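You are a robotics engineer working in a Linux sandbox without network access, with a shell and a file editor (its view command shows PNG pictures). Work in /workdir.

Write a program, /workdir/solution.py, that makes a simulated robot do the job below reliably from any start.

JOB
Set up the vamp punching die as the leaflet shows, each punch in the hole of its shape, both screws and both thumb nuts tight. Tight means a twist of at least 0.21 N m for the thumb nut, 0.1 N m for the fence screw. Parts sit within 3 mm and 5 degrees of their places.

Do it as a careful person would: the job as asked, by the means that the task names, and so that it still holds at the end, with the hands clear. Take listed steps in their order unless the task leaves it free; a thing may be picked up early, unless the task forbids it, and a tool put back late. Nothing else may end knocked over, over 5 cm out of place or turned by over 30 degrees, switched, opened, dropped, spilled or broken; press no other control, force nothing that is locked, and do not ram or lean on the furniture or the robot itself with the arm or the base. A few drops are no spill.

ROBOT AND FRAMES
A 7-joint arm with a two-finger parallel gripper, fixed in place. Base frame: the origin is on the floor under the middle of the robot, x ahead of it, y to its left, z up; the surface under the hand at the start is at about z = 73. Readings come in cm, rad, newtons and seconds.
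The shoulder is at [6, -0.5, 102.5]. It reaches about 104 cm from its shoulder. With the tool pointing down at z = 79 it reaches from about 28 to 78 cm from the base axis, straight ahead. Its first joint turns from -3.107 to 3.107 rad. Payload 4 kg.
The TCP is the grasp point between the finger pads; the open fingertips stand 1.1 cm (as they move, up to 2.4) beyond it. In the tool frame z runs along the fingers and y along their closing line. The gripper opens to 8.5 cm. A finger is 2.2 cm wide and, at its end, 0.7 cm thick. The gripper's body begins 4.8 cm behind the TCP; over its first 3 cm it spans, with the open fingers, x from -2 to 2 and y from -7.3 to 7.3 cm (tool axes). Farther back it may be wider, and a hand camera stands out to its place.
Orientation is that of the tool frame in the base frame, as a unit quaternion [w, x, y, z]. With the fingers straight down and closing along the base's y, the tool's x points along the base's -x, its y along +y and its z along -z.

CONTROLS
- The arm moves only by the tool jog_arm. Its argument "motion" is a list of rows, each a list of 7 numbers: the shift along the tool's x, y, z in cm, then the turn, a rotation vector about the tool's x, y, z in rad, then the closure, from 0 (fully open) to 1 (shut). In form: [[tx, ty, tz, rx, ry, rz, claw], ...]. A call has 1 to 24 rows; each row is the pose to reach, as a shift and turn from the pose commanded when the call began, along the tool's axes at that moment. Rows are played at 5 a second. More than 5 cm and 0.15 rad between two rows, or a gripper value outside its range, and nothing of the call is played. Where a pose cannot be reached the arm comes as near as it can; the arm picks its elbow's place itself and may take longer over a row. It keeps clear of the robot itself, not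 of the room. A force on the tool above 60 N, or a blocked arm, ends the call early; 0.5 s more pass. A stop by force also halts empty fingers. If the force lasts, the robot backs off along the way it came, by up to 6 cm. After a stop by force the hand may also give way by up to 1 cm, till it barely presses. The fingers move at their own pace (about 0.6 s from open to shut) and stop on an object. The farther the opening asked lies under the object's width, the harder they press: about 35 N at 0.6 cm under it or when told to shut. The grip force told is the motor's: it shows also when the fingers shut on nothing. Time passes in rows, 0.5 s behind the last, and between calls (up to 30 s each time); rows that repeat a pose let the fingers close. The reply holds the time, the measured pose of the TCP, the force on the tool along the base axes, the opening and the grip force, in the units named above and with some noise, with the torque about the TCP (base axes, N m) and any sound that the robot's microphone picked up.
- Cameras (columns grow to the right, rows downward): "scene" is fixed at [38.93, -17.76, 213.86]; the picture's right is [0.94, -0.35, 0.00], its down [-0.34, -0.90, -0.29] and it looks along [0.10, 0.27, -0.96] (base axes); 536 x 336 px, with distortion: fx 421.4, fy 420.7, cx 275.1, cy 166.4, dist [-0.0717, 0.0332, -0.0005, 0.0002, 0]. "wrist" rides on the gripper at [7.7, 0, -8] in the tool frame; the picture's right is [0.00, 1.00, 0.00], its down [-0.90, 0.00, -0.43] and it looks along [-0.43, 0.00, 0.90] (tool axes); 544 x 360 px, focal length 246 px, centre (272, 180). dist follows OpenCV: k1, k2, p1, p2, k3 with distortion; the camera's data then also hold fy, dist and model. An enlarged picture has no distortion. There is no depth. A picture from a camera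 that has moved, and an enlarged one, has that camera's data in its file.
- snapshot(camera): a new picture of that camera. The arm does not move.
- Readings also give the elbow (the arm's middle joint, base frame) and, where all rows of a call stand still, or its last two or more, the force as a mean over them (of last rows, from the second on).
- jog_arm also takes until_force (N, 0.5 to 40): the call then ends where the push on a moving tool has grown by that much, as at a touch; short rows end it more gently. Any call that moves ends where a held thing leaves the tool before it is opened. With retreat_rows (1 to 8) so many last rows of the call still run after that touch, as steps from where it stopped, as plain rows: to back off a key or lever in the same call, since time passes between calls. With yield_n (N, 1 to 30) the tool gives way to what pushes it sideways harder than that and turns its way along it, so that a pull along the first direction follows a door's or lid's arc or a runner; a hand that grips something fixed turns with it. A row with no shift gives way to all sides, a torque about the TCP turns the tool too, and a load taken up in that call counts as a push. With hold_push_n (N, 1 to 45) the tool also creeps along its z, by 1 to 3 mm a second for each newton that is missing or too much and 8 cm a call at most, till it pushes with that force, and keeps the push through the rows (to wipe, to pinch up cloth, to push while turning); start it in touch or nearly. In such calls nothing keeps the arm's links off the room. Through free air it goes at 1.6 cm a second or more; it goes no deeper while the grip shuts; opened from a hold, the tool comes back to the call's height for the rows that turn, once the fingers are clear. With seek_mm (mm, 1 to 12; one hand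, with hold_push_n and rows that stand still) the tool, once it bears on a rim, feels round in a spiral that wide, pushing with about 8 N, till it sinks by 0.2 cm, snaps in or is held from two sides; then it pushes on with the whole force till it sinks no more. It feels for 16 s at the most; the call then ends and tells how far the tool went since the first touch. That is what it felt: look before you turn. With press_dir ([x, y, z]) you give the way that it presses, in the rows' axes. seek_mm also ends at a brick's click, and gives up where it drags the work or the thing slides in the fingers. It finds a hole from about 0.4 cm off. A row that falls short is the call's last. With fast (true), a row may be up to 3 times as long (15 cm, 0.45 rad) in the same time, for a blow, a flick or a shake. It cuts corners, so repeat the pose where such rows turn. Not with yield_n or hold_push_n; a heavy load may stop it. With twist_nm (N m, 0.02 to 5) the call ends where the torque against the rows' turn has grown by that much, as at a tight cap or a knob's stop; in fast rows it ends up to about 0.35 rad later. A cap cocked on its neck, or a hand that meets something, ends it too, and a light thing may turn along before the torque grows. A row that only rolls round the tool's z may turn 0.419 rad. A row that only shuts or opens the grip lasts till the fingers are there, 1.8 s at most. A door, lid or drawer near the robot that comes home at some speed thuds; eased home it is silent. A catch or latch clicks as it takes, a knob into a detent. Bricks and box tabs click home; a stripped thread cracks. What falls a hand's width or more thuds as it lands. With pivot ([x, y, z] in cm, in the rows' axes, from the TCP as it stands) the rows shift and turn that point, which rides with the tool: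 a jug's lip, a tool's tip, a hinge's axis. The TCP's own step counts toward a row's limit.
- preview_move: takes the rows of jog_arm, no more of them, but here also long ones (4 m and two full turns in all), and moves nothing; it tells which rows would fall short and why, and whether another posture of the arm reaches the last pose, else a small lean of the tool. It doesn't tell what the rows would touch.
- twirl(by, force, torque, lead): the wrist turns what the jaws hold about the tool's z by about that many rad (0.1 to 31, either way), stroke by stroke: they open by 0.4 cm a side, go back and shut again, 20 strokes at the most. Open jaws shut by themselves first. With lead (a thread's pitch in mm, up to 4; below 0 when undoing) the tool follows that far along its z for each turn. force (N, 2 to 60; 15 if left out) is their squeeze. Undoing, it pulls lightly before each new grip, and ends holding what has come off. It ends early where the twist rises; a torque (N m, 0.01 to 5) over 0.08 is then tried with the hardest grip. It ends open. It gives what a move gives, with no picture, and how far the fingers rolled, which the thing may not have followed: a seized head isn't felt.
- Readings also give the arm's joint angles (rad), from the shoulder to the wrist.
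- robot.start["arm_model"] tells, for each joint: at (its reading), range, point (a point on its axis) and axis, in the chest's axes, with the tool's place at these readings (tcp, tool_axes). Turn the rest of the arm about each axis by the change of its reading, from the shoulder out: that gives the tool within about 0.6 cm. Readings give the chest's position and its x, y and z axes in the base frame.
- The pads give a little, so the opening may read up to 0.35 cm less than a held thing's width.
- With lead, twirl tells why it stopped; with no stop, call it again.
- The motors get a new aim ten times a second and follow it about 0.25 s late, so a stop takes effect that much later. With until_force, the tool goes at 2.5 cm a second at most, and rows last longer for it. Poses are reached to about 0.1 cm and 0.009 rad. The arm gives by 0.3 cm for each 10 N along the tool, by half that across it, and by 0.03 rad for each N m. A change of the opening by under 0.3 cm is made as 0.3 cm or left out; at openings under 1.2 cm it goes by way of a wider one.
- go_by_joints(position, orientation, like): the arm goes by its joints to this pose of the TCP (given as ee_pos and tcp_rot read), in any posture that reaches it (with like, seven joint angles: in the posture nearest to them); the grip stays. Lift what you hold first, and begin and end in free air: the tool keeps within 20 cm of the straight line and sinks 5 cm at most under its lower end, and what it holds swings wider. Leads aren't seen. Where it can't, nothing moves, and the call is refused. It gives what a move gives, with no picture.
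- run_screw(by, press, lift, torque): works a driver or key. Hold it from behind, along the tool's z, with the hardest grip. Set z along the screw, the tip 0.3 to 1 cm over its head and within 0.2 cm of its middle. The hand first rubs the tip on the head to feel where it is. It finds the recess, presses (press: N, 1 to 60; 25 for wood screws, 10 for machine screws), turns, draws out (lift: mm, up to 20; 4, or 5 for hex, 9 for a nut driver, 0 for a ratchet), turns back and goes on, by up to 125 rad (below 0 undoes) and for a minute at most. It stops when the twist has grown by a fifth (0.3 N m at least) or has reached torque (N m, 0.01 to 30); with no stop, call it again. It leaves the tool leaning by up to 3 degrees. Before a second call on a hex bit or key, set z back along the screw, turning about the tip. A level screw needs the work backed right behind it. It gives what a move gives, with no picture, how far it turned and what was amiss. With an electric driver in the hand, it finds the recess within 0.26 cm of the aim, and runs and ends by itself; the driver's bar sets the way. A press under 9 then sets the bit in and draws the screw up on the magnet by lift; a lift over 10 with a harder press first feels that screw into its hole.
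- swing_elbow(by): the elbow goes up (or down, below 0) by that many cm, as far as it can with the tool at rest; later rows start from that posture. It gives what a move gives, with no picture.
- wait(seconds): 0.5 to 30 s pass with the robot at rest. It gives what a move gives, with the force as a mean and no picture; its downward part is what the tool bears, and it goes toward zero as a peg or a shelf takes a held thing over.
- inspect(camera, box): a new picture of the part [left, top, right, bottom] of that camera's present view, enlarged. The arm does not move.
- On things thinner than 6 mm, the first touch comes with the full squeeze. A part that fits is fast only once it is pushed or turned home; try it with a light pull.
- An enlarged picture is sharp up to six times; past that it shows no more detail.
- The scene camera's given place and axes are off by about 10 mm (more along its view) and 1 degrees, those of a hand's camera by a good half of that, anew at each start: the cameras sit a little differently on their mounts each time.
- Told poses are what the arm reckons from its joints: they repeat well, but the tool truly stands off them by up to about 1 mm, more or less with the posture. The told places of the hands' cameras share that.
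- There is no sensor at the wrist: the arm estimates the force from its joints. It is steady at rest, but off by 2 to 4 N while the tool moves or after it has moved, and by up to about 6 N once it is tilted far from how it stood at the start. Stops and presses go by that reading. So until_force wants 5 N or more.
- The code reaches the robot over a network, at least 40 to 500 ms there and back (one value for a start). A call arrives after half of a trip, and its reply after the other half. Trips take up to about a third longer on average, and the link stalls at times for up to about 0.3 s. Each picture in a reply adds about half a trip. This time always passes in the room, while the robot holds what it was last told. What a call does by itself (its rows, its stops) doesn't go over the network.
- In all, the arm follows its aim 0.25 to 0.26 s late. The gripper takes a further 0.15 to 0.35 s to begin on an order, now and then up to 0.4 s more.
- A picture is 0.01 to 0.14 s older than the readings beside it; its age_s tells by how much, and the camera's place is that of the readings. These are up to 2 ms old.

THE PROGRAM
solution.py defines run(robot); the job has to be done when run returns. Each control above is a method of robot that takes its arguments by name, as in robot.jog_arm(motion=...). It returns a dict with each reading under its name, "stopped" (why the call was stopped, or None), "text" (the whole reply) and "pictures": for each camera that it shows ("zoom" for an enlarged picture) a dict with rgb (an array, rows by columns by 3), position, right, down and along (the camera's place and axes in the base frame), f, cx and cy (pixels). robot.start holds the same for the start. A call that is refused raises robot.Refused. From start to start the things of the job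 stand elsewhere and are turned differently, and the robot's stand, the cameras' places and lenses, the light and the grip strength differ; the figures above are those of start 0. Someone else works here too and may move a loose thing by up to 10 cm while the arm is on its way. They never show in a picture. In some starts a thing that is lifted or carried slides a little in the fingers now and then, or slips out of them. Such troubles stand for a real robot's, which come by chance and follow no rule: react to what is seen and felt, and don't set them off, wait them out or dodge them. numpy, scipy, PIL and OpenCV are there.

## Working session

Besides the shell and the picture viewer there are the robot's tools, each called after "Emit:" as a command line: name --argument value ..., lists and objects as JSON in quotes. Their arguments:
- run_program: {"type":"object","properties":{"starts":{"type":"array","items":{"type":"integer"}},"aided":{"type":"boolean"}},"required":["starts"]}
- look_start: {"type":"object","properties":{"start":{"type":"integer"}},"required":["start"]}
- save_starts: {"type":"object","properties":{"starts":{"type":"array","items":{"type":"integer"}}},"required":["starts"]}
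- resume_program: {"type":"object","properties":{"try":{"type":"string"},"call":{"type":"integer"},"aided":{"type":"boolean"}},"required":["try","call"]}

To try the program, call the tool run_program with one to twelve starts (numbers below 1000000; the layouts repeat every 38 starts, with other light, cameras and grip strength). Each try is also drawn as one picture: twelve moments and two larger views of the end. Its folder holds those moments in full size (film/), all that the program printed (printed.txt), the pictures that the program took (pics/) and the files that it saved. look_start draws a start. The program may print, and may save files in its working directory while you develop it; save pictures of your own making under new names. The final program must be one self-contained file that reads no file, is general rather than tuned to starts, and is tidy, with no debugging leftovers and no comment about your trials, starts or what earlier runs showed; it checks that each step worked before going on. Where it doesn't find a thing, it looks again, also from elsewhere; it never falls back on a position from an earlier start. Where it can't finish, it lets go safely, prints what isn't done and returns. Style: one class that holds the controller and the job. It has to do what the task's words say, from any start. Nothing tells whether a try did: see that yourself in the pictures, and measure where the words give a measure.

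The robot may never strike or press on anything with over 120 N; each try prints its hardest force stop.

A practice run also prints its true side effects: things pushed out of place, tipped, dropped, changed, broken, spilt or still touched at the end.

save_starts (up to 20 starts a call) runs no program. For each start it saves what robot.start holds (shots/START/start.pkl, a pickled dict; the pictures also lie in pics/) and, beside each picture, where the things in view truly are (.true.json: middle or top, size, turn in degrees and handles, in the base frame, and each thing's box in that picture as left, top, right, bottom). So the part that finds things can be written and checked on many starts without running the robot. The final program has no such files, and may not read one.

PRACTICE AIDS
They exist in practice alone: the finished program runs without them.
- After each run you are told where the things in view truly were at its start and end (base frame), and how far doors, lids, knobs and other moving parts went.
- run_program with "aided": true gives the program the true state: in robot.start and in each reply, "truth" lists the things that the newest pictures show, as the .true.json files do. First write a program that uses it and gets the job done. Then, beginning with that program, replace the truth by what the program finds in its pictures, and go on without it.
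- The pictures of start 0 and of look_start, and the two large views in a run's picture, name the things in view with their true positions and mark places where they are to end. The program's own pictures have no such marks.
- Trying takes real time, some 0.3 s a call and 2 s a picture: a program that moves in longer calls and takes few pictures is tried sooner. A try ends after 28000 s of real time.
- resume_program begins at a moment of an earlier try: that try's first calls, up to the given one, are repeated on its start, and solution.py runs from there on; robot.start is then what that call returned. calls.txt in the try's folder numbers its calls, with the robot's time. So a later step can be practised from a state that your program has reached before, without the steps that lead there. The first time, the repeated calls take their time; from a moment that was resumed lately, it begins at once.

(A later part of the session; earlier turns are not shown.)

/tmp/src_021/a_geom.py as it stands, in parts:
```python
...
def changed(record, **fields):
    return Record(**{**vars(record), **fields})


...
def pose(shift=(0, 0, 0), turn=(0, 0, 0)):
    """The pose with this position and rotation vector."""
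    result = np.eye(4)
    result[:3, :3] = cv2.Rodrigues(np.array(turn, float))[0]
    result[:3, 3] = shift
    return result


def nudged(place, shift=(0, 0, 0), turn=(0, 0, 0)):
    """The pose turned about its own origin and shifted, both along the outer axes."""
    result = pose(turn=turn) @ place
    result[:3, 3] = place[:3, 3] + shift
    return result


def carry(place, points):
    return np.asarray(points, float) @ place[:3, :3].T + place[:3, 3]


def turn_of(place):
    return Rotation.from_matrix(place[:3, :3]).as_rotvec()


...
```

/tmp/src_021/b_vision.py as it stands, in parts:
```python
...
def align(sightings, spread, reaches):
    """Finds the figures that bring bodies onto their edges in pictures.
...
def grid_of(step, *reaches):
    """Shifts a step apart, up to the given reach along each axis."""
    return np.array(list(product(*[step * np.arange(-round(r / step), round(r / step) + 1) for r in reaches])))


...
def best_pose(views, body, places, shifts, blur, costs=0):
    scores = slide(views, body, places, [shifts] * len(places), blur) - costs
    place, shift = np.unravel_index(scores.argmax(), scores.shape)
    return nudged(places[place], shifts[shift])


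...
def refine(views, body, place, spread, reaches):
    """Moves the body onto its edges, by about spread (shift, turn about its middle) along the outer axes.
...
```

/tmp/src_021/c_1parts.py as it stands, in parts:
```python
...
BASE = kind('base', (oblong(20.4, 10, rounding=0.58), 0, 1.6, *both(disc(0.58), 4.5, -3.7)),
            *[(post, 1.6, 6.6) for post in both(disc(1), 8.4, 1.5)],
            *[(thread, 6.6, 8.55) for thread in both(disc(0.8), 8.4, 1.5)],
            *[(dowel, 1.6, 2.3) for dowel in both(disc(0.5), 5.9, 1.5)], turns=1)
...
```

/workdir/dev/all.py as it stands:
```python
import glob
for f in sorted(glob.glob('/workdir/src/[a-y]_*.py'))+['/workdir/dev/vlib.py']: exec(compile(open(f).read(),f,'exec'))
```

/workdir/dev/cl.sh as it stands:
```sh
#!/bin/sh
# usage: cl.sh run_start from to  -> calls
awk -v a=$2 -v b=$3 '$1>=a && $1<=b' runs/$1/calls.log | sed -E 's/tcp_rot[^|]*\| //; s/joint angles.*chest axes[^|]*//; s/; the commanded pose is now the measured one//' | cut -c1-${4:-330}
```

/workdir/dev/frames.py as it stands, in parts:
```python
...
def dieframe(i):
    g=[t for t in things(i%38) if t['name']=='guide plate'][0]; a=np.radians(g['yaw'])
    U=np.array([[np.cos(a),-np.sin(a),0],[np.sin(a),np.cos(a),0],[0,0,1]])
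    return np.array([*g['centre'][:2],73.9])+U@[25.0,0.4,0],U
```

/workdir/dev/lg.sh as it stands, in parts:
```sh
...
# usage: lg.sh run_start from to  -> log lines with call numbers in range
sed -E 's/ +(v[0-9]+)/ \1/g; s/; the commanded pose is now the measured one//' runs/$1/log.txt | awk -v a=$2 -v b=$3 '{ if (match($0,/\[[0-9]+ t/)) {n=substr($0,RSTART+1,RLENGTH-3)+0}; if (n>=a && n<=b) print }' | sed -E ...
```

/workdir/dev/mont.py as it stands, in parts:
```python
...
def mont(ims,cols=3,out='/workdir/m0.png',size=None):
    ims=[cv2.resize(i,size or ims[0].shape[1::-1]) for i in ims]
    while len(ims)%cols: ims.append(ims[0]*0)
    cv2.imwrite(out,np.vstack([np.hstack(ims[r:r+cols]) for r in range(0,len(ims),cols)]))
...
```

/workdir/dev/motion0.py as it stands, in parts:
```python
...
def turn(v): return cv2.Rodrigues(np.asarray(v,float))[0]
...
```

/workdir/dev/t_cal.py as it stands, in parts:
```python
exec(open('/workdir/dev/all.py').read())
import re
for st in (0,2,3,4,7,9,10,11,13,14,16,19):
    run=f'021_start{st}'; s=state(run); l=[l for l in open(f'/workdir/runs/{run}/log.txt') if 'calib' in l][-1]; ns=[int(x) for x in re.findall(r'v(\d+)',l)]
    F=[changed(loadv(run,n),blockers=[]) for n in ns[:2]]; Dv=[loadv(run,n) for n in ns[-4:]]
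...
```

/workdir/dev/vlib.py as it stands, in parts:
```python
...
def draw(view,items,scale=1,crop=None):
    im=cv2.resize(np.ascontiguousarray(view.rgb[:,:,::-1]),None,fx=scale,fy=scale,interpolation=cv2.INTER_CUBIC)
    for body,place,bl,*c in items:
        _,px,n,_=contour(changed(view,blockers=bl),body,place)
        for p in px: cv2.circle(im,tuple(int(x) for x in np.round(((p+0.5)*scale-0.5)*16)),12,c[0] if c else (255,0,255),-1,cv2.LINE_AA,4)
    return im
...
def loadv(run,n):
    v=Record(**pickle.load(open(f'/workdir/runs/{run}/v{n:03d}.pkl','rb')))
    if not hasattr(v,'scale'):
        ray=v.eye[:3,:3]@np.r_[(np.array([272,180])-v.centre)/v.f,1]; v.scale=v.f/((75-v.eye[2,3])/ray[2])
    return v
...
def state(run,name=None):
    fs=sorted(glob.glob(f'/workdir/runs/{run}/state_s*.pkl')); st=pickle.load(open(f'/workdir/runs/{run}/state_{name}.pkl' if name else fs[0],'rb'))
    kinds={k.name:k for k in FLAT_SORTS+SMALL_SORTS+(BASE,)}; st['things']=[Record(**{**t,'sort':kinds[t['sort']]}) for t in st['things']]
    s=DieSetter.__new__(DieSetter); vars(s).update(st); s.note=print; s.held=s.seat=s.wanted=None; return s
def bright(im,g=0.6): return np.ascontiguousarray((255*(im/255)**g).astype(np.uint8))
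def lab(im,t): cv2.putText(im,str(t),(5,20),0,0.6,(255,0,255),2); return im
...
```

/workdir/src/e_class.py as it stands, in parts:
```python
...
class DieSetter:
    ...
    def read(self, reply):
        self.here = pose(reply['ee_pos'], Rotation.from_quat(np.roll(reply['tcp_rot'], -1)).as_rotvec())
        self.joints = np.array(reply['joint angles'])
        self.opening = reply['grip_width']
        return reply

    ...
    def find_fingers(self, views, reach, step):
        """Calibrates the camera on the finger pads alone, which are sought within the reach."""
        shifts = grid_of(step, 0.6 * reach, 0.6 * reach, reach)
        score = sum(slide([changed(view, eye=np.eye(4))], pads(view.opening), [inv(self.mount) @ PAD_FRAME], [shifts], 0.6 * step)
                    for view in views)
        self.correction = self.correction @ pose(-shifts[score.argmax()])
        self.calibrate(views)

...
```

View /workdir/m0.png

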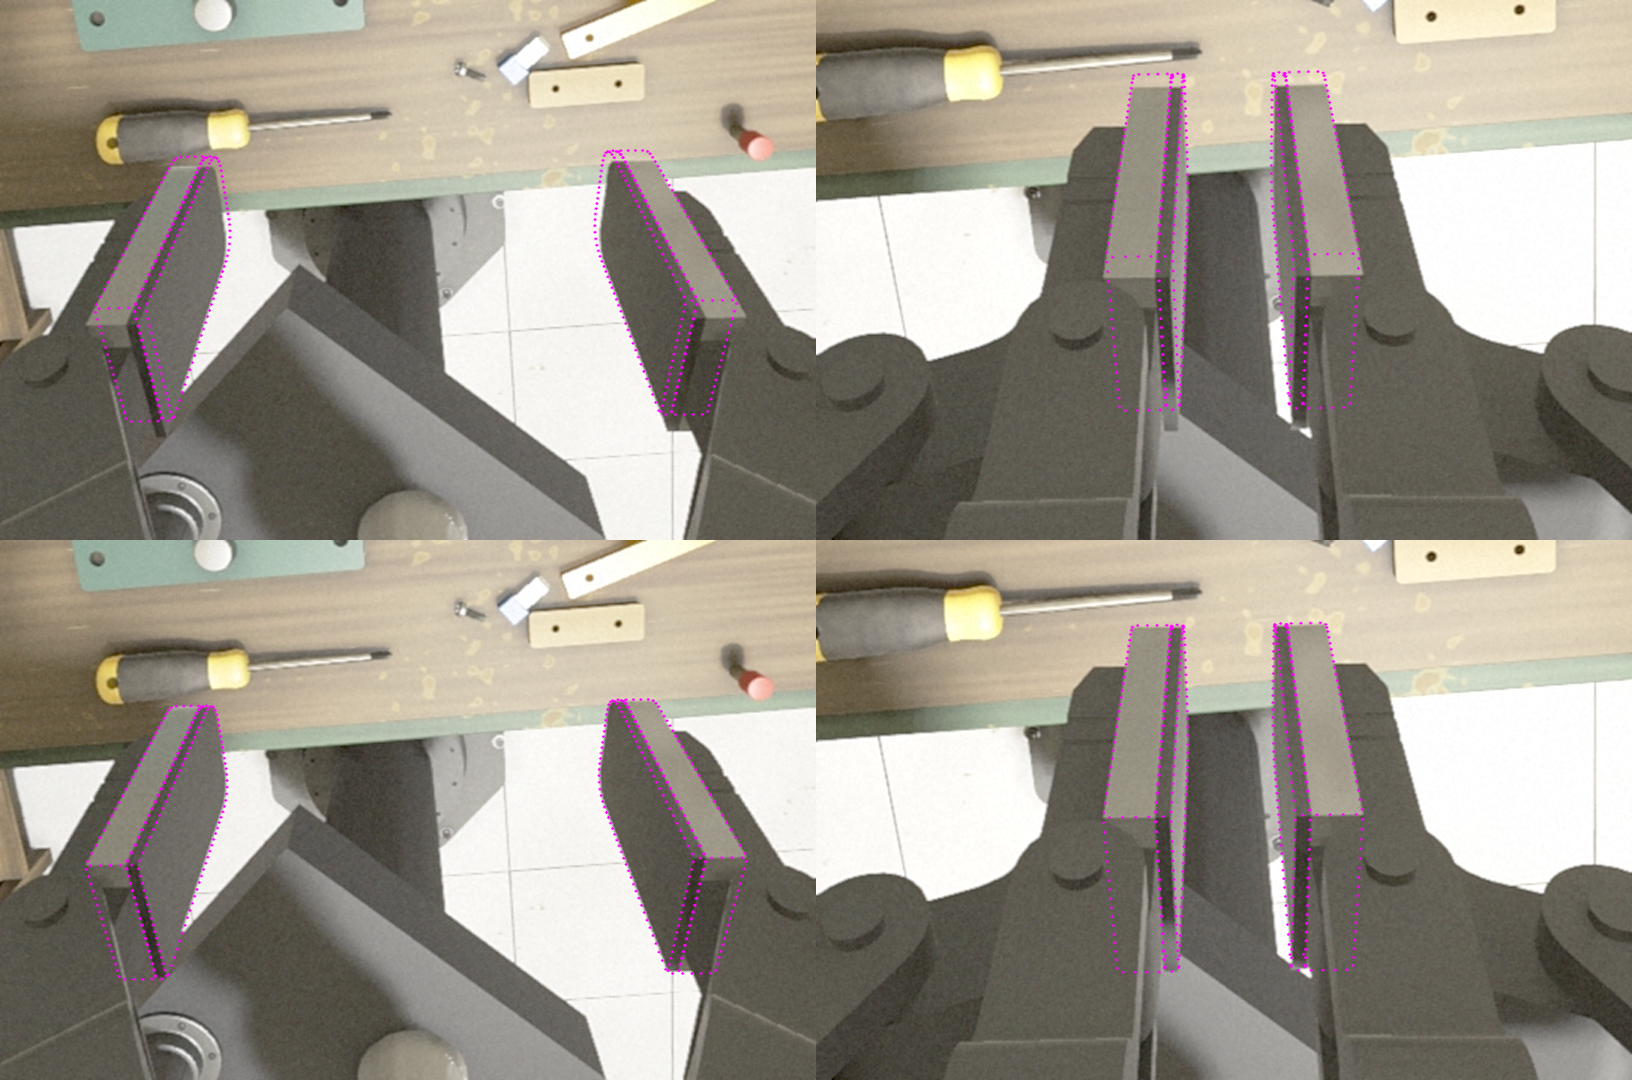

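```bash
cd /workdir; export OPENBLAS_NUM_THREADS=1; cat > /tmp/t.py <<'E'
exec(open('/workdir/dev/all.py').read())
import re
for st in (0,3,11,14):
    run=f'021_start{st}'; s=state(run); l=[l for l in open(f'/workdir/runs/{run}/log.txt') if 'calib' in l][-1]; ns=[int(x) for x in re.findall(r'v(\d+)',l)]
    F=[changed(loadv(run,n),blockers=[]) for n in ns[:2]]; Dv=[loadv(run,n) for n in ns[-4:]]
    s.correction=np.eye(4); s.find_fingers(F,2.6,0.16); s.find_fingers(F,0.7,0.06)
    Dv=[changed(v,eye=v.told@s.correction) for v in Dv]
    o,R=dieframe(st); T=np.eye(4); T[:3,:3]=R; T[:3,3]=o
    print(st,s.lens['f'])
    ims=[]
    for v in Dv:
        p = best_pose([v], BASE.body, [s.frame], grid_of(0.1, .7, .7, .7), 0.1)
        q,p = refine([v], BASE.body, p, (1, 1, 1, 0.02, 0.02, 0.05), (0.4, 0.3, 0.2,.1,.1,.05))
        D=inv(T)@p
        print('  %.2f'%q,D[:3,3].round(2),turn_of(D).round(4),'eye',carry(inv(T),v.eye[:3,3]).round(1),'f',round(v.f))
        ims.append(draw(changed(v,rgb=bright(v.rgb)),[(BASE.body,inv(v.eye)@p,v.blockers)],1.5))
mont(ims,2,'/workdir/m0.png',None)
E
python /tmp/t.py; dev/cl.sh 021_start14 1 24 200 | cut -c1-200
```

```text
0 245.7
  0.51 [-0.01  0.07 -0.12] [ 0.001 -0.001  0.001] eye [ 0.   0.4 30.9] f 382
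  0.56 [-0.02  0.04 -0.13] [-0.002  0.006 -0.   ] eye [-0.1  8.7 29.5] f 587
  0.53 [-0.06  0.08 -0.07] [0.001 0.004 0.   ] eye [-0.2 -0.2 30.9] f 383
  0.52 [-0.03  0.1  -0.06] [0.    0.002 0.001] eye [ 1.  -8.8 29.5] f 519
3 245.7
  0.49 [ 0.1   0.18 -0.03] [ 0.005 -0.004 -0.002] eye [ 0.1  0.2 31. ] f 383
  0.58 [ 0.07  0.23 -0.11] [ 0.002  0.003 -0.003] eye [ 0.4  8.8 29.5] f 586
  0.52 [-0.04  0.26  0.  ] [ 0.003  0.004 -0.003] eye [ 0.2  0.3 30.8] f 382
  0.49 [0.04 0.36 0.04] [ 0.006  0.003 -0.004] eye [ 0.2 -6.  30.2] f 528
11 245.7
  0.46 [ 0.02  0.06 -0.11] [ 0.    -0.005  0.003] eye [ 0.   0.3 31.8] f 380
  0.58 [ 0.05  0.12 -0.13] [-0.002  0.002  0.002] eye [-0.2  8.6 29.5] f 586
  0.49 [-0.02  0.27 -0.03] [0.002 0.002 0.002] eye [-0.  -0.  30.9] f 384
  0.49 [ 0.05  0.25 -0.04] [ 0.003 -0.003  0.002] eye [ 0.5 -6.3 30.2] f 527
14 245.7
  0.46 [ 0.03 -0.02 -0.11] [ 0.004 -0.005 -0.003] eye [ 0.  -0.2 30.7] f 382
  0.55 [ 0.03 -0.16 -0.16] [-0.003  0.007 -0.004] eye [ 0.3  8.6 29.5] f 588
  0.51 [ 0.09 -0.14 -0.08] [-0.003  0.013 -0.001] eye [ 0.1  0.  31. ] f 384
  0.51 [-0.04  0.1  -0.1 ] [ 0.     0.004 -0.001] eye [  0.7 -11.1  28.7] f 504
1 go_by_joints 0 {'position': [41.43881880097968, 31.025692251900864, 110.10624528221075], 'like': [0.718979909171748, 0.22487957840019102, 0.0, 1.4459739727284135, -0.00018747145745586942, 1.26129967
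2 jog_arm 6 {} time_s: 9.8 | ee_pos: [41.42, 31.06, 110.16] | force: [-0.4, 0.5, 0.0] | mean force: [-0.33, 0.49, 0.06] | moment: [-0.09, -0.16, 0.1] | grip_width: 8.5 | finger_force: 0.2 | 
3 jog_arm 1 {} time_s: 11.2 | ee_pos: [41.43, 31.1, 110.11] | force: [-0.6, 0.7, 0.5] | mean force: [-0.45, 0.58, 0.57] | moment: [-0.13, -0.15, 0.2] | grip_width: 6.98 | finger_force: 0.1 | 
5 jog_arm 1 {} time_s: 13.4 | ee_pos: [41.43, 31.1, 110.12] | force: [-0.6, 0.7, 0.5] | mean force: [-0.56, 0.65, 0.48] | moment: [-0.12, -0.15, 0.2] | grip_width: 1.21 | finger_force: 0.0 | 
9 jog_arm 14 {} time_s: 20.6 | ee_pos: [51.19, 31.72, 95.01] | force: [-0.8, 0.5, 0.7] | mean force: [-0.44, 0.66, 0.35] | moment: [-0.05, -0.07, 0.21] | grip_width: 1.21 | finger_force: 0.1 | 
11 jog_arm 14 {} time_s: 25.2 | ee_pos: [56.38, 28.49, 96.13] | force: [0.2, 0.4, 0.9] | mean force: [0.22, 0.91, 0.6] | moment: [-0.09, -0.04, 0.12] | grip_width: 1.21 | finger_force: 0.1 | 
13 jog_arm 14 {} time_s: 29.6 | ee_pos: [59.62, 23.78, 95.3] | force: [-0.5, 2.0, 0.4] | mean force: [-0.24, 1.37, -0.04] | moment: [-0.34, -0.05, 0.34] | grip_width: 1.21 | finger_force: 0.0 | 
15 jog_arm 13 {} time_s: 34.0 | ee_pos: [49.15, 18.01, 91.54] | force: [1.1, -2.5, 0.5] | mean force: [0.61, -2.31, 0.39] | moment: [0.34, 0.12, 0.36] | grip_width: 1.21 | finger_force: 0.1 | 
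16 swing_elbow 0 {'by': 30} time_s: 36.8 | ee_pos: [49.19, 18.08, 91.52] | force: [1.1, 2.1, -0.5] | moment: [-0.24, 0.21, 0.35] | grip_width: 1.21 | finger_force: 0.1 | 
18 jog_arm 8 {} time_s: 40.6 | ee_pos: [56.84, 28.32, 109.21] | force: [1.2, -0.3, 2.7] | mean force: [0.63, -0.31, 2.62] | moment: [-0.22, 0.17, 0.3] | grip_width: 1.21 | finger_force: 0.0 | 
20 jog_arm 14 {} time_s: 45.1 | ee_pos: [28.16, 44.84, 98.06] | force: [-0.3, -2.0, 0.0] | mean force: [-0.4, -1.33, 0.33] | moment: [0.25, -0.14, 0.46] | grip_width: 1.21 | finger_force: 0.1 | 
22 jog_arm 7 {} time_s: 48.3 | ee_pos: [16.23, 33.2, 101.06] | force: [0.4, -0.4, 2.1] | mean force: [0.0, -1.1, 1.42] | moment: [-0.01, 0.17, 0.33] | grip_width: 1.21 | finger_force: 0.1 | 
24 jog_arm 11 {} time_s: 51.9 | ee_pos: [43.72, 47.79, 102.23] | force: [0.0, 0.9, -0.4] | mean force: [-0.3, 1.12, -0.9] | moment: [-0.26, 0.04, 0.28] | grip_width: 1.21 | finger_force: 0.0 | 
```

```bash
cd /workdir; export OPENBLAS_NUM_THREADS=1; cat > /tmp/t.py <<'E'
exec(open('/workdir/dev/all.py').read())
import re
def calib2(s,Dv,wobble):
    start, frame = s.correction, s.frame
    pads_at = pose(carry(inv(s.mount), Z*0.3))
    def corrected(f): return start @ pads_at @ pose(turn=f[:3]) @ inv(pads_at)
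    def moved(f): return nudged(frame, f[3:6], Z*f[6])
    S=[(v,BASE.body,lambda f,v=v,i=i: pose((*f[7+2*i:9+2*i],0)) @ inv(v.told@corrected(f))@moved(f)) for i,v in enumerate(Dv)]
    f,(sup,_)=align(S,[0.005]*3+[1,1,1,0.05]+[wobble]*2*len(Dv),(0.2,0.2,0.15,0.1,0.1,0.05,0.05))
    return corrected(f),moved(f),sup,f[7:]
for st in (0,2,3,4,7,9,10,11,13,14,16,19):
    run=f'021_start{st}'; s=state(run); l=[l for l in open(f'/workdir/runs/{run}/log.txt') if 'calib' in l][-1]; ns=[int(x) for x in re.findall(r'v(\d+)',l)]
    F=[changed(loadv(run,n),blockers=[]) for n in ns[:2]]; Dv=[loadv(run,n) for n in ns[-4:]]; old=s.correction; oldf=s.frame
    s.correction=np.eye(4); s.find_fingers(F,2.6,0.16); s.find_fingers(F,0.7,0.06)
    o,R=dieframe(st); T=np.eye(4); T[:3,:3]=R; T[:3,3]=o
    print(st,'old',turn_of(old).round(4),carry(inv(T),oldf[:3,3]).round(2))
    for w in (1e-4,0.05):
        c,fr,sup,off=calib2(s,Dv,w)
        print('      ',turn_of(c).round(4),carry(inv(T),fr[:3,3]).round(2),sup.round(2),off.round(2))
E
python /tmp/t.py
```

```text
0 old [-0.003  0.006  0.009] [-0.03  0.06 -0.05]
       [-0.003  0.006  0.008] [-0.03  0.06 -0.05] [0.52 0.55 0.54 0.52] [-0. -0.  0.  0. -0. -0.  0. -0.]
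       [-0.003  0.007  0.008] [-0.03  0.06 -0.09] [0.52 0.56 0.54 0.53] [-0.01 -0.    0.02  0.02  0.01 -0.01  0.01 -0.03]
2 old [ 0.008 -0.005 -0.005] [ 0.03  0.06 -0.06]
       [ 0.008 -0.005 -0.005] [ 0.03  0.06 -0.06] [0.47 0.52 0.49 0.46] [-0. -0. -0.  0. -0.  0.  0. -0.]
       [ 0.008 -0.005 -0.005] [ 0.03  0.06 -0.07] [0.47 0.52 0.48 0.46] [-0.   -0.    0.    0.    0.01  0.    0.01 -0.01]
3 old [-0.002 -0.006 -0.002] [0.02 0.2  0.01]
       [-0.002 -0.005 -0.004] [0.02 0.2  0.  ] [0.49 0.55 0.53 0.36] [-0. -0.  0.  0. -0.  0.  0. -0.]
       [-0.003 -0.005 -0.004] [ 0.02  0.19 -0.04] [0.5  0.58 0.53 0.49] [-0.01  0.01  0.01  0.03  0.    0.01  0.03 -0.07]
4 old [0.003 0.007 0.005] [-0.04  0.01 -0.05]
       [0.003 0.008 0.003] [-0.04  0.01 -0.05] [0.5  0.55 0.54 0.49] [ 0. -0.  0.  0.  0.  0. -0. -0.]
       [0.004 0.007 0.006] [-0.04  0.01 -0.09] [0.5  0.57 0.54 0.53] [ 0.02 -0.02  0.02  0.02  0.01 -0.   -0.03 -0.05]
7 old [ 0.004 -0.005  0.006] [-0.07  0.07 -0.11]
       [ 0.004 -0.005  0.005] [-0.07  0.07 -0.11] [0.49 0.54 0.52 0.5 ] [-0. -0. -0.  0. -0. -0.  0. -0.]
       [ 0.004 -0.004  0.005] [-0.07  0.06 -0.16] [0.49 0.56 0.52 0.51] [-0.01 -0.01 -0.    0.03  0.01 -0.01  0.02 -0.03]
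9 old [ 0.003 -0.005  0.004] [-0.06  0.09 -0.1 ]
       [ 0.003 -0.004  0.003] [-0.06  0.09 -0.11] [0.46 0.5  0.46 0.46] [-0. -0.  0.  0.  0. -0. -0. -0.]
       [ 0.002 -0.005  0.005] [-0.06  0.08 -0.13] [0.47 0.53 0.48 0.47] [-0.03 -0.01  0.03  0.02  0.03 -0.01 -0.01 -0.01]
10 old [-0.007 -0.004  0.004] [ 0.03  0.18 -0.  ]
       [-0.007 -0.005  0.006] [ 0.03  0.18 -0.  ] [0.5  0.56 0.52 0.46] [-0. -0. -0.  0. -0. -0.  0. -0.]
       [-0.007 -0.004  0.005] [ 0.03  0.17 -0.04] [0.5  0.57 0.52 0.49] [-0.02 -0.   -0.01  0.02  0.    0.01  0.02 -0.02]
11 old [ 0.001  0.004 -0.001] [-0.04  0.16 -0.02]
       [ 0.001  0.005 -0.003] [-0.04  0.16 -0.02] [0.5  0.56 0.56 0.46] [-0. -0. -0.  0.  0.  0.  0. -0.]
       [-0.     0.005 -0.002] [-0.03  0.15 -0.07] [0.52 0.59 0.56 0.5 ] [ 0.01 -0.01 -0.    0.04  0.03  0.    0.01 -0.04]
13 old [ 0.01   0.005 -0.004] [-0.01  0.11  0.04]
       [ 0.011  0.005 -0.003] [-0.01  0.11  0.04] [0.49 0.56 0.53 0.48] [ 0.  0. -0.  0. -0.  0.  0. -0.]
       [ 0.011  0.005 -0.003] [-0.01  0.11  0.03] [0.49 0.56 0.54 0.49] [ 0.01  0.   -0.01  0.01 -0.    0.    0.01 -0.01]
14 old [ 0.002 -0.007  0.016] [ 0.06 -0.07  0.22]
       [ 0.003 -0.006  0.015] [ 0.09 -0.09 -0.13] [0.46 0.55 0.48 0.17] [-0. -0.  0.  0.  0. -0. -0.  0.]
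       [-0.    -0.007  0.016] [ 0.05 -0.07 -0.12] [0.47 0.55 0.51 0.52] [-0.01  0.02  0.03  0.08 -0.02  0.04  0.01 -0.18]
16 old [ 0.006 -0.001  0.002] [-0.06  0.1  -0.04]
       [ 0.006 -0.001  0.003] [-0.05  0.1  -0.04] [0.48 0.56 0.52 0.49] [-0. -0. -0.  0. -0. -0.  0.  0.]
       [0.006 0.001 0.001] [-0.05  0.1  -0.05] [0.48 0.57 0.52 0.5 ] [ 0.01 -0.   -0.01  0.    0.01 -0.02  0.03 -0.  ]
19 old [ 0.006 -0.004 -0.006] [-0.01  0.06 -0.08]
       [ 0.006 -0.004 -0.005] [-0.01  0.06 -0.08] [0.51 0.56 0.55 0.48] [-0. -0. -0.  0. -0.  0.  0. -0.]
       [ 0.006 -0.004 -0.005] [-0.01  0.06 -0.12] [0.51 0.57 0.54 0.5 ] [-0.   -0.   -0.    0.02  0.01 -0.    0.02 -0.03]
```

```bash
cd /workdir
for st in 0 2 3 4 7 9 10 11 13 14 16 19; do echo "$st: $(sed -E 's/ +(v[0-9]+)//g' runs/021_start$st/log.txt | awk '/plan spring/{p=1} /plan guide/{p=0} p' | grep -E 'in hand|put|sought|gripped' | sed -E 's/^\[[^]]*\] //; s/in hand ([^ ]+) ([^ ]+).*/h\2/; s/put ([^ ]+).*/p\1/; s/sought ([^ ]+).*/S\1/; s/gripped [^ ]+ ([^ ]+).*/| g\1/' | tr '\n' ' ')"; done; grep -h "left the\|leaves\|slip" runs/021_start*/calls.log | sed -E 's/.*(stopped[^|]*).*/\1/' | sort | uniq -c | head
```

```text
0: | g2.0 h1.05 p6.19 S4.62 h0.79 p0.03 | g2.0 h0.02 p-0.04 | g2.0 h0.78 p6.4 S4.85 h0.66 p-0.04 | g1.96 h0.69 p6.52 S2.9 h0.68 p-0.03 | g1.85 h0.81 p6.38 S4.88 h0.78 p-0.03 | g1.85 h0.8 p6.41 S4.88 h0.77 p-0.01 | g1.85 h0.68 p6.48 S4.96 h0.1 p0.0 | g1.85 h0.8 p6.4 S4.88 h0.78 p-0.02 | g1.85 h0.89 p6.34 S4.81 h0.77 p-0.06 | g1.87 h0.79 p6.41 S4.9 h0.13 p-0.0 | g1.85 h0.79 p6.39 S4.88 h0.78 p0.01 | g1.85 h0.79 p6.43 S4.88 h0.53 p0.01 | g1.85 h0.51 p6.57 S5.04 h0.35 p0.02 | g1.85 h0.68 p6.51 S5.02 h0.38 p-0.04 
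2: | g2.04 h0.61 p6.54 S4.94 h0.6 p0.02 | g2.08 h0.7 h0.01 p-0.01 | g2.04 h0.61 p6.53 S4.97 h0.59 p0.01 | g2.04 h0.04 p0.05 | g2.04 h0.61 p6.53 S-0.54 
3: | g1.95 h0.5 p6.63 S-0.45 | g1.98 h0.78 p6.33 S3.38 h0.57 p0.04 | g1.89 h0.69 p6.56 S5.01 h0.36 p-0.01 | g1.89 h0.51 p6.61 S5.1 h0.34 p-0.07 | g1.89 h0.7 p6.51 S4.99 h0.37 p-0.01 | g1.89 h0.69 p6.52 S5.01 h0.68 p0.01 | g1.89 h0.52 p6.63 S5.12 h0.06 p0.01 | g1.89 h0.69 p6.55 S5.04 h0.37 p-0.02 | g1.89 h0.52 p6.63 S5.11 h0.05 p0.03 | g1.89 h0.68 p6.47 S4.99 h0.37 p-0.04 | g1.89 h0.07 p0.05 
4: | g1.91 h0.03 p-0.05 | g2.02 h0.97 p6.24 S-0.83 
7: | g1.84 | g1.93 h0.51 p6.63 S5.12 h0.07 p-0.03 | g1.93 h0.61 p6.54 S-0.56 | g1.84 h0.7 p6.51 S5.01 h0.11 p-0.0 | g1.84 h0.9 p6.29 S4.79 h0.79 p0.02 | g1.84 h0.81 p6.4 S4.9 h0.75 p-0.02 | g1.84 h0.52 p6.63 S5.11 h0.07 p-0.03 | g1.84 h0.78 p6.44 S4.92 h0.52 p-0.05 | g1.84 h0.62 p6.49 S4.97 h0.11 p-0.07 | g1.84 h0.68 p6.49 S4.98 h0.12 p-0.0 | g1.84 h0.68 p6.53 S5.01 h0.11 p0.0 | g1.84 h0.8 p6.39 S4.87 h0.64 p0.01 | g1.84 h0.79 p6.39 S-0.69 
9: | g1.91 h0.87 p6.37 S4.83 h0.54 p-0.01 | g1.96 h0.87 p6.35 S4.83 h0.55 p-0.02 | g1.96 h0.69 p6.48 S4.94 h0.4 p-0.02 | g1.91 h0.03 p6.88 S-0.12 | g1.91 h0.8 p6.42 S4.87 h0.58 p-0.01 | g1.91 h0.8 p6.41 S4.84 h0.7 p-0.01 | g1.8 h0.81 p6.39 S4.86 h0.78 p-0.02 | g1.8 h0.79 p6.39 S4.88 h0.53 p0.02 | g1.8 h0.09 p-0.02 
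10: 
11: | g2.08 h0.04 p0.0 | g2.08 h0.51 p6.6 S5.04 h0.45 p-0.06 | g2.08 h0.63 p6.49 S4.98 h0.59 p-0.02 | g2.08 h0.51 p6.6 S-0.47 
13: | g2.06 h0.62 h0.02 p-0.02 | g2.06 h0.35 p5.28 S5.27 h0.04 p0.02 | g2.06 h0.03 p-0.03 | g2.03 h0.03 p-0.04 
14: | g2.03 h0.78 p6.45 S4.87 h0.63 p-0.01 | g2.03 h0.78 p6.29 S4.77 h0.75 p-0.0 | g2.03 h0.61 p6.54 S-0.53 | g2.03 h0.89 p6.27 S-0.78 
16: | g1.88 h0.61 p6.55 S5.02 h0.11 p0.02 | g2.04 h0.04 p0.02 | g1.88 h0.61 p6.54 S5.02 h0.1 p-0.04 | g1.88 h0.62 p6.48 S4.97 h0.1 p-0.04 | g1.88 h0.02 p0.04 
19: | g2.03 | g1.88 h0.69 p0.01 | g1.92 h0.03 p-0.01 | g1.88 h0.34 h0.01 p0.03 | g1.88 | g1.88 h0.03 p0.02 
      1 stopped in row 10: the held thing left the tool; the commanded pose is now the measured one
      1 stopped in row 12: the held thing left the tool; the commanded pose is now the measured one
      3 stopped in row 4: the held thing left the tool; the commanded pose is now the measured one
      5 stopped in row 5: the held thing left the tool; the commanded pose is now the measured one
      2 stopped in row 7: the held thing left the tool; the commanded pose is now the measured one
      2 stopped in row 8: the held thing left the tool; the commanded pose is now the measured one
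      2 stopped in row 9: the held thing left the tool; the commanded pose is now the measured one
```

```bash
cd /workdir; for st in 2 3 4 7 10 13 14 16 19; do echo "== $st"; grep -E "examine thumb" runs/021_start$st/log.txt | sed -E 's/ +(v[0-9]+)/ \1/g; s/ r[0-9]+ c[0-9]+//; s/ was.*//' | cut -c1-130 | head -5; done
```

```text
== 2
 v282 v283[794 t1772] examine thumb nut [0.6 0.6] [18.57 12.42 -0.02 t0 h39.1]
 v286 v287[809 t1797] examine thumb nut [0.502 0.561] [-8.38 1.52 7.91 t1 h-90.3]
 v290 v291[824 t1823] examine thumb nut [0.035 0.045 0.164] [-10.92 1.51 1.11 t66 h-178.9]
== 3
 v255 v256[826 t2102] examine thumb nut [0.655 0.657] [9.71 12.03 -0.12 t0 h42.7]
 v276 v277[875 t2204] examine thumb nut [0.717 0.715] [16.11 -17.64 -0.16 t0 h47.4]
 v280 v281[891 t2236] examine thumb nut [0.154 0.401 0.273] [-8.22 2.19 8.04 t2 h-87.7]
 v285 v286[912 t2279] examine thumb nut [0.08  0.121 0.029] [-8.62 2.57 7.44 t1 h-42.0]
 v311 v312[965 t2379] examine thumb nut [0.415 0.417 0.399] [-32.01 -15.85 1.34 t90 h100.8]
== 4
== 7
 v264 v265[864 t2208] examine thumb nut [0.591 0.591] [20.70 -2.52 0.02 t0 h48.6]
 v268 v269[880 t2239] examine thumb nut [0.041 0.063 0.02 ] [-8.17 2.10 8.84 t1 h-90.9]
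 v288 v289[921 t2310] examine thumb nut [0.378 0.437 0.429] [-8.73 6.47 -0.59 t3 h42.7]
 v292 v293[937 t2345] examine thumb nut [0.163 0.591] [-21.29 5.38 -0.51 t1 h-80.9]
 v296 v297[953 t2374] examine thumb nut [0.044 0.068 0.175] [-11.00 0.70 1.11 t66 h-178.8]
== 10
== 13
 v227 v228[744 t1795] examine thumb nut [0.543 0.608] [-6.33 -18.28 -0.14 t1 h90.8]
 v231 v232[761 t1826] examine thumb nut [0.541 0.597] [20.80 -10.86 -0.11 t1 h91.5]
 v235 v236[777 t1854] examine thumb nut [0.04  0.057 0.163] [-10.85 2.16 1.12 t66 h178.6]
 v261 v262[830 t1940] examine thumb nut [0.532 0.531] [-10.12 8.24 1.54 t1 h-91.2]
 v265 v266[849 t1980] examine thumb nut [0.578 0.578 0.577] [-37.17 5.30 1.44 t89 h80.2]
== 14
 v186 v187[630 t1620] examine thumb nut [0.618 0.614] [19.65 -14.70 -0.13 t1 h41.2]
 v190 v191[646 t1653] examine thumb nut [0.063 0.056 0.133] [-11.57 -0.39 3.07 t88 h6.1]
 v216 v217[700 t1760] examine thumb nut [0.422 0.426 0.419] [-7.67 6.69 1.46 t1 h-138.5]
 v218 v219[708 t1790] examine thumb nut [0.405 0.458 0.45 ] [-7.98 7.58 1.50 t0 h-139.8]
 v220 v221[716 t1817] examine thumb nut [0.461 0.461 0.455] [-7.97 7.61 1.48 t0 h-140.7]
== 16
 v213 v214[666 t1459] examine thumb nut [0.597 0.601] [13.36 -10.59 -0.07 t0 h87.3]
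 v217 v218[681 t1484] examine thumb nut [0.555 0.616] [-8.38 1.52 7.93 t0 h-113.5]
 v221 v222[697 t1510] examine thumb nut [0.191 0.449 0.266] [-8.24 2.04 7.97 t2 h-111.9]
 v226 v227[716 t1546] examine thumb nut [0.206 0.215 0.286] [-8.86 3.68 5.87 t89 h85.7]
 v246 v247[758 t1612] examine thumb nut [0.574 0.574] [28.83 12.24 -0.07 t0 h85.7]
== 19
 v217 v218[650 t1451] examine thumb nut [0.524 0.532] [4.19 8.82 -0.01 t1 h89.0]
 v221 v222[665 t1479] examine thumb nut [0.576 0.641] [-8.36 1.48 7.94 t1 h-91.7]
 v225 v226[680 t1506] examine thumb nut [0.07  0.189 0.206] [-9.65 2.63 8.66 t85 h75.5]
 v245 v246[722 t1579] examine thumb nut [0.498 0.498] [17.86 -20.76 0.09 t6 h83.6]
 v249 v250[738 t1620] examine thumb nut [0.459 0.629] [-8.42 1.22 7.92 t2 h-93.3]
```

```bash
cd /workdir; export OPENBLAS_NUM_THREADS=1; cat > /tmp/t.py <<'E'
exec(open('/workdir/dev/all.py').read())
L=[(2,282),(2,283),(3,255),(16,213),(14,218),(14,219),(13,261),(13,262),(2,286),(2,287),(16,217),(19,221),(13,265),(13,266),(3,311),(3,312)]
ims=[]
for st,n in L:
    v=loadv(f'021_start{st}',n); im=bright(v.rgb[:,:,::-1],0.55); ims.append(lab(im[20:340,112:432].copy(),f'{st}/{n}'))
mont(ims,4,'/workdir/m0.png',None)
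E
python /tmp/t.py
```

```text
(no output)
```

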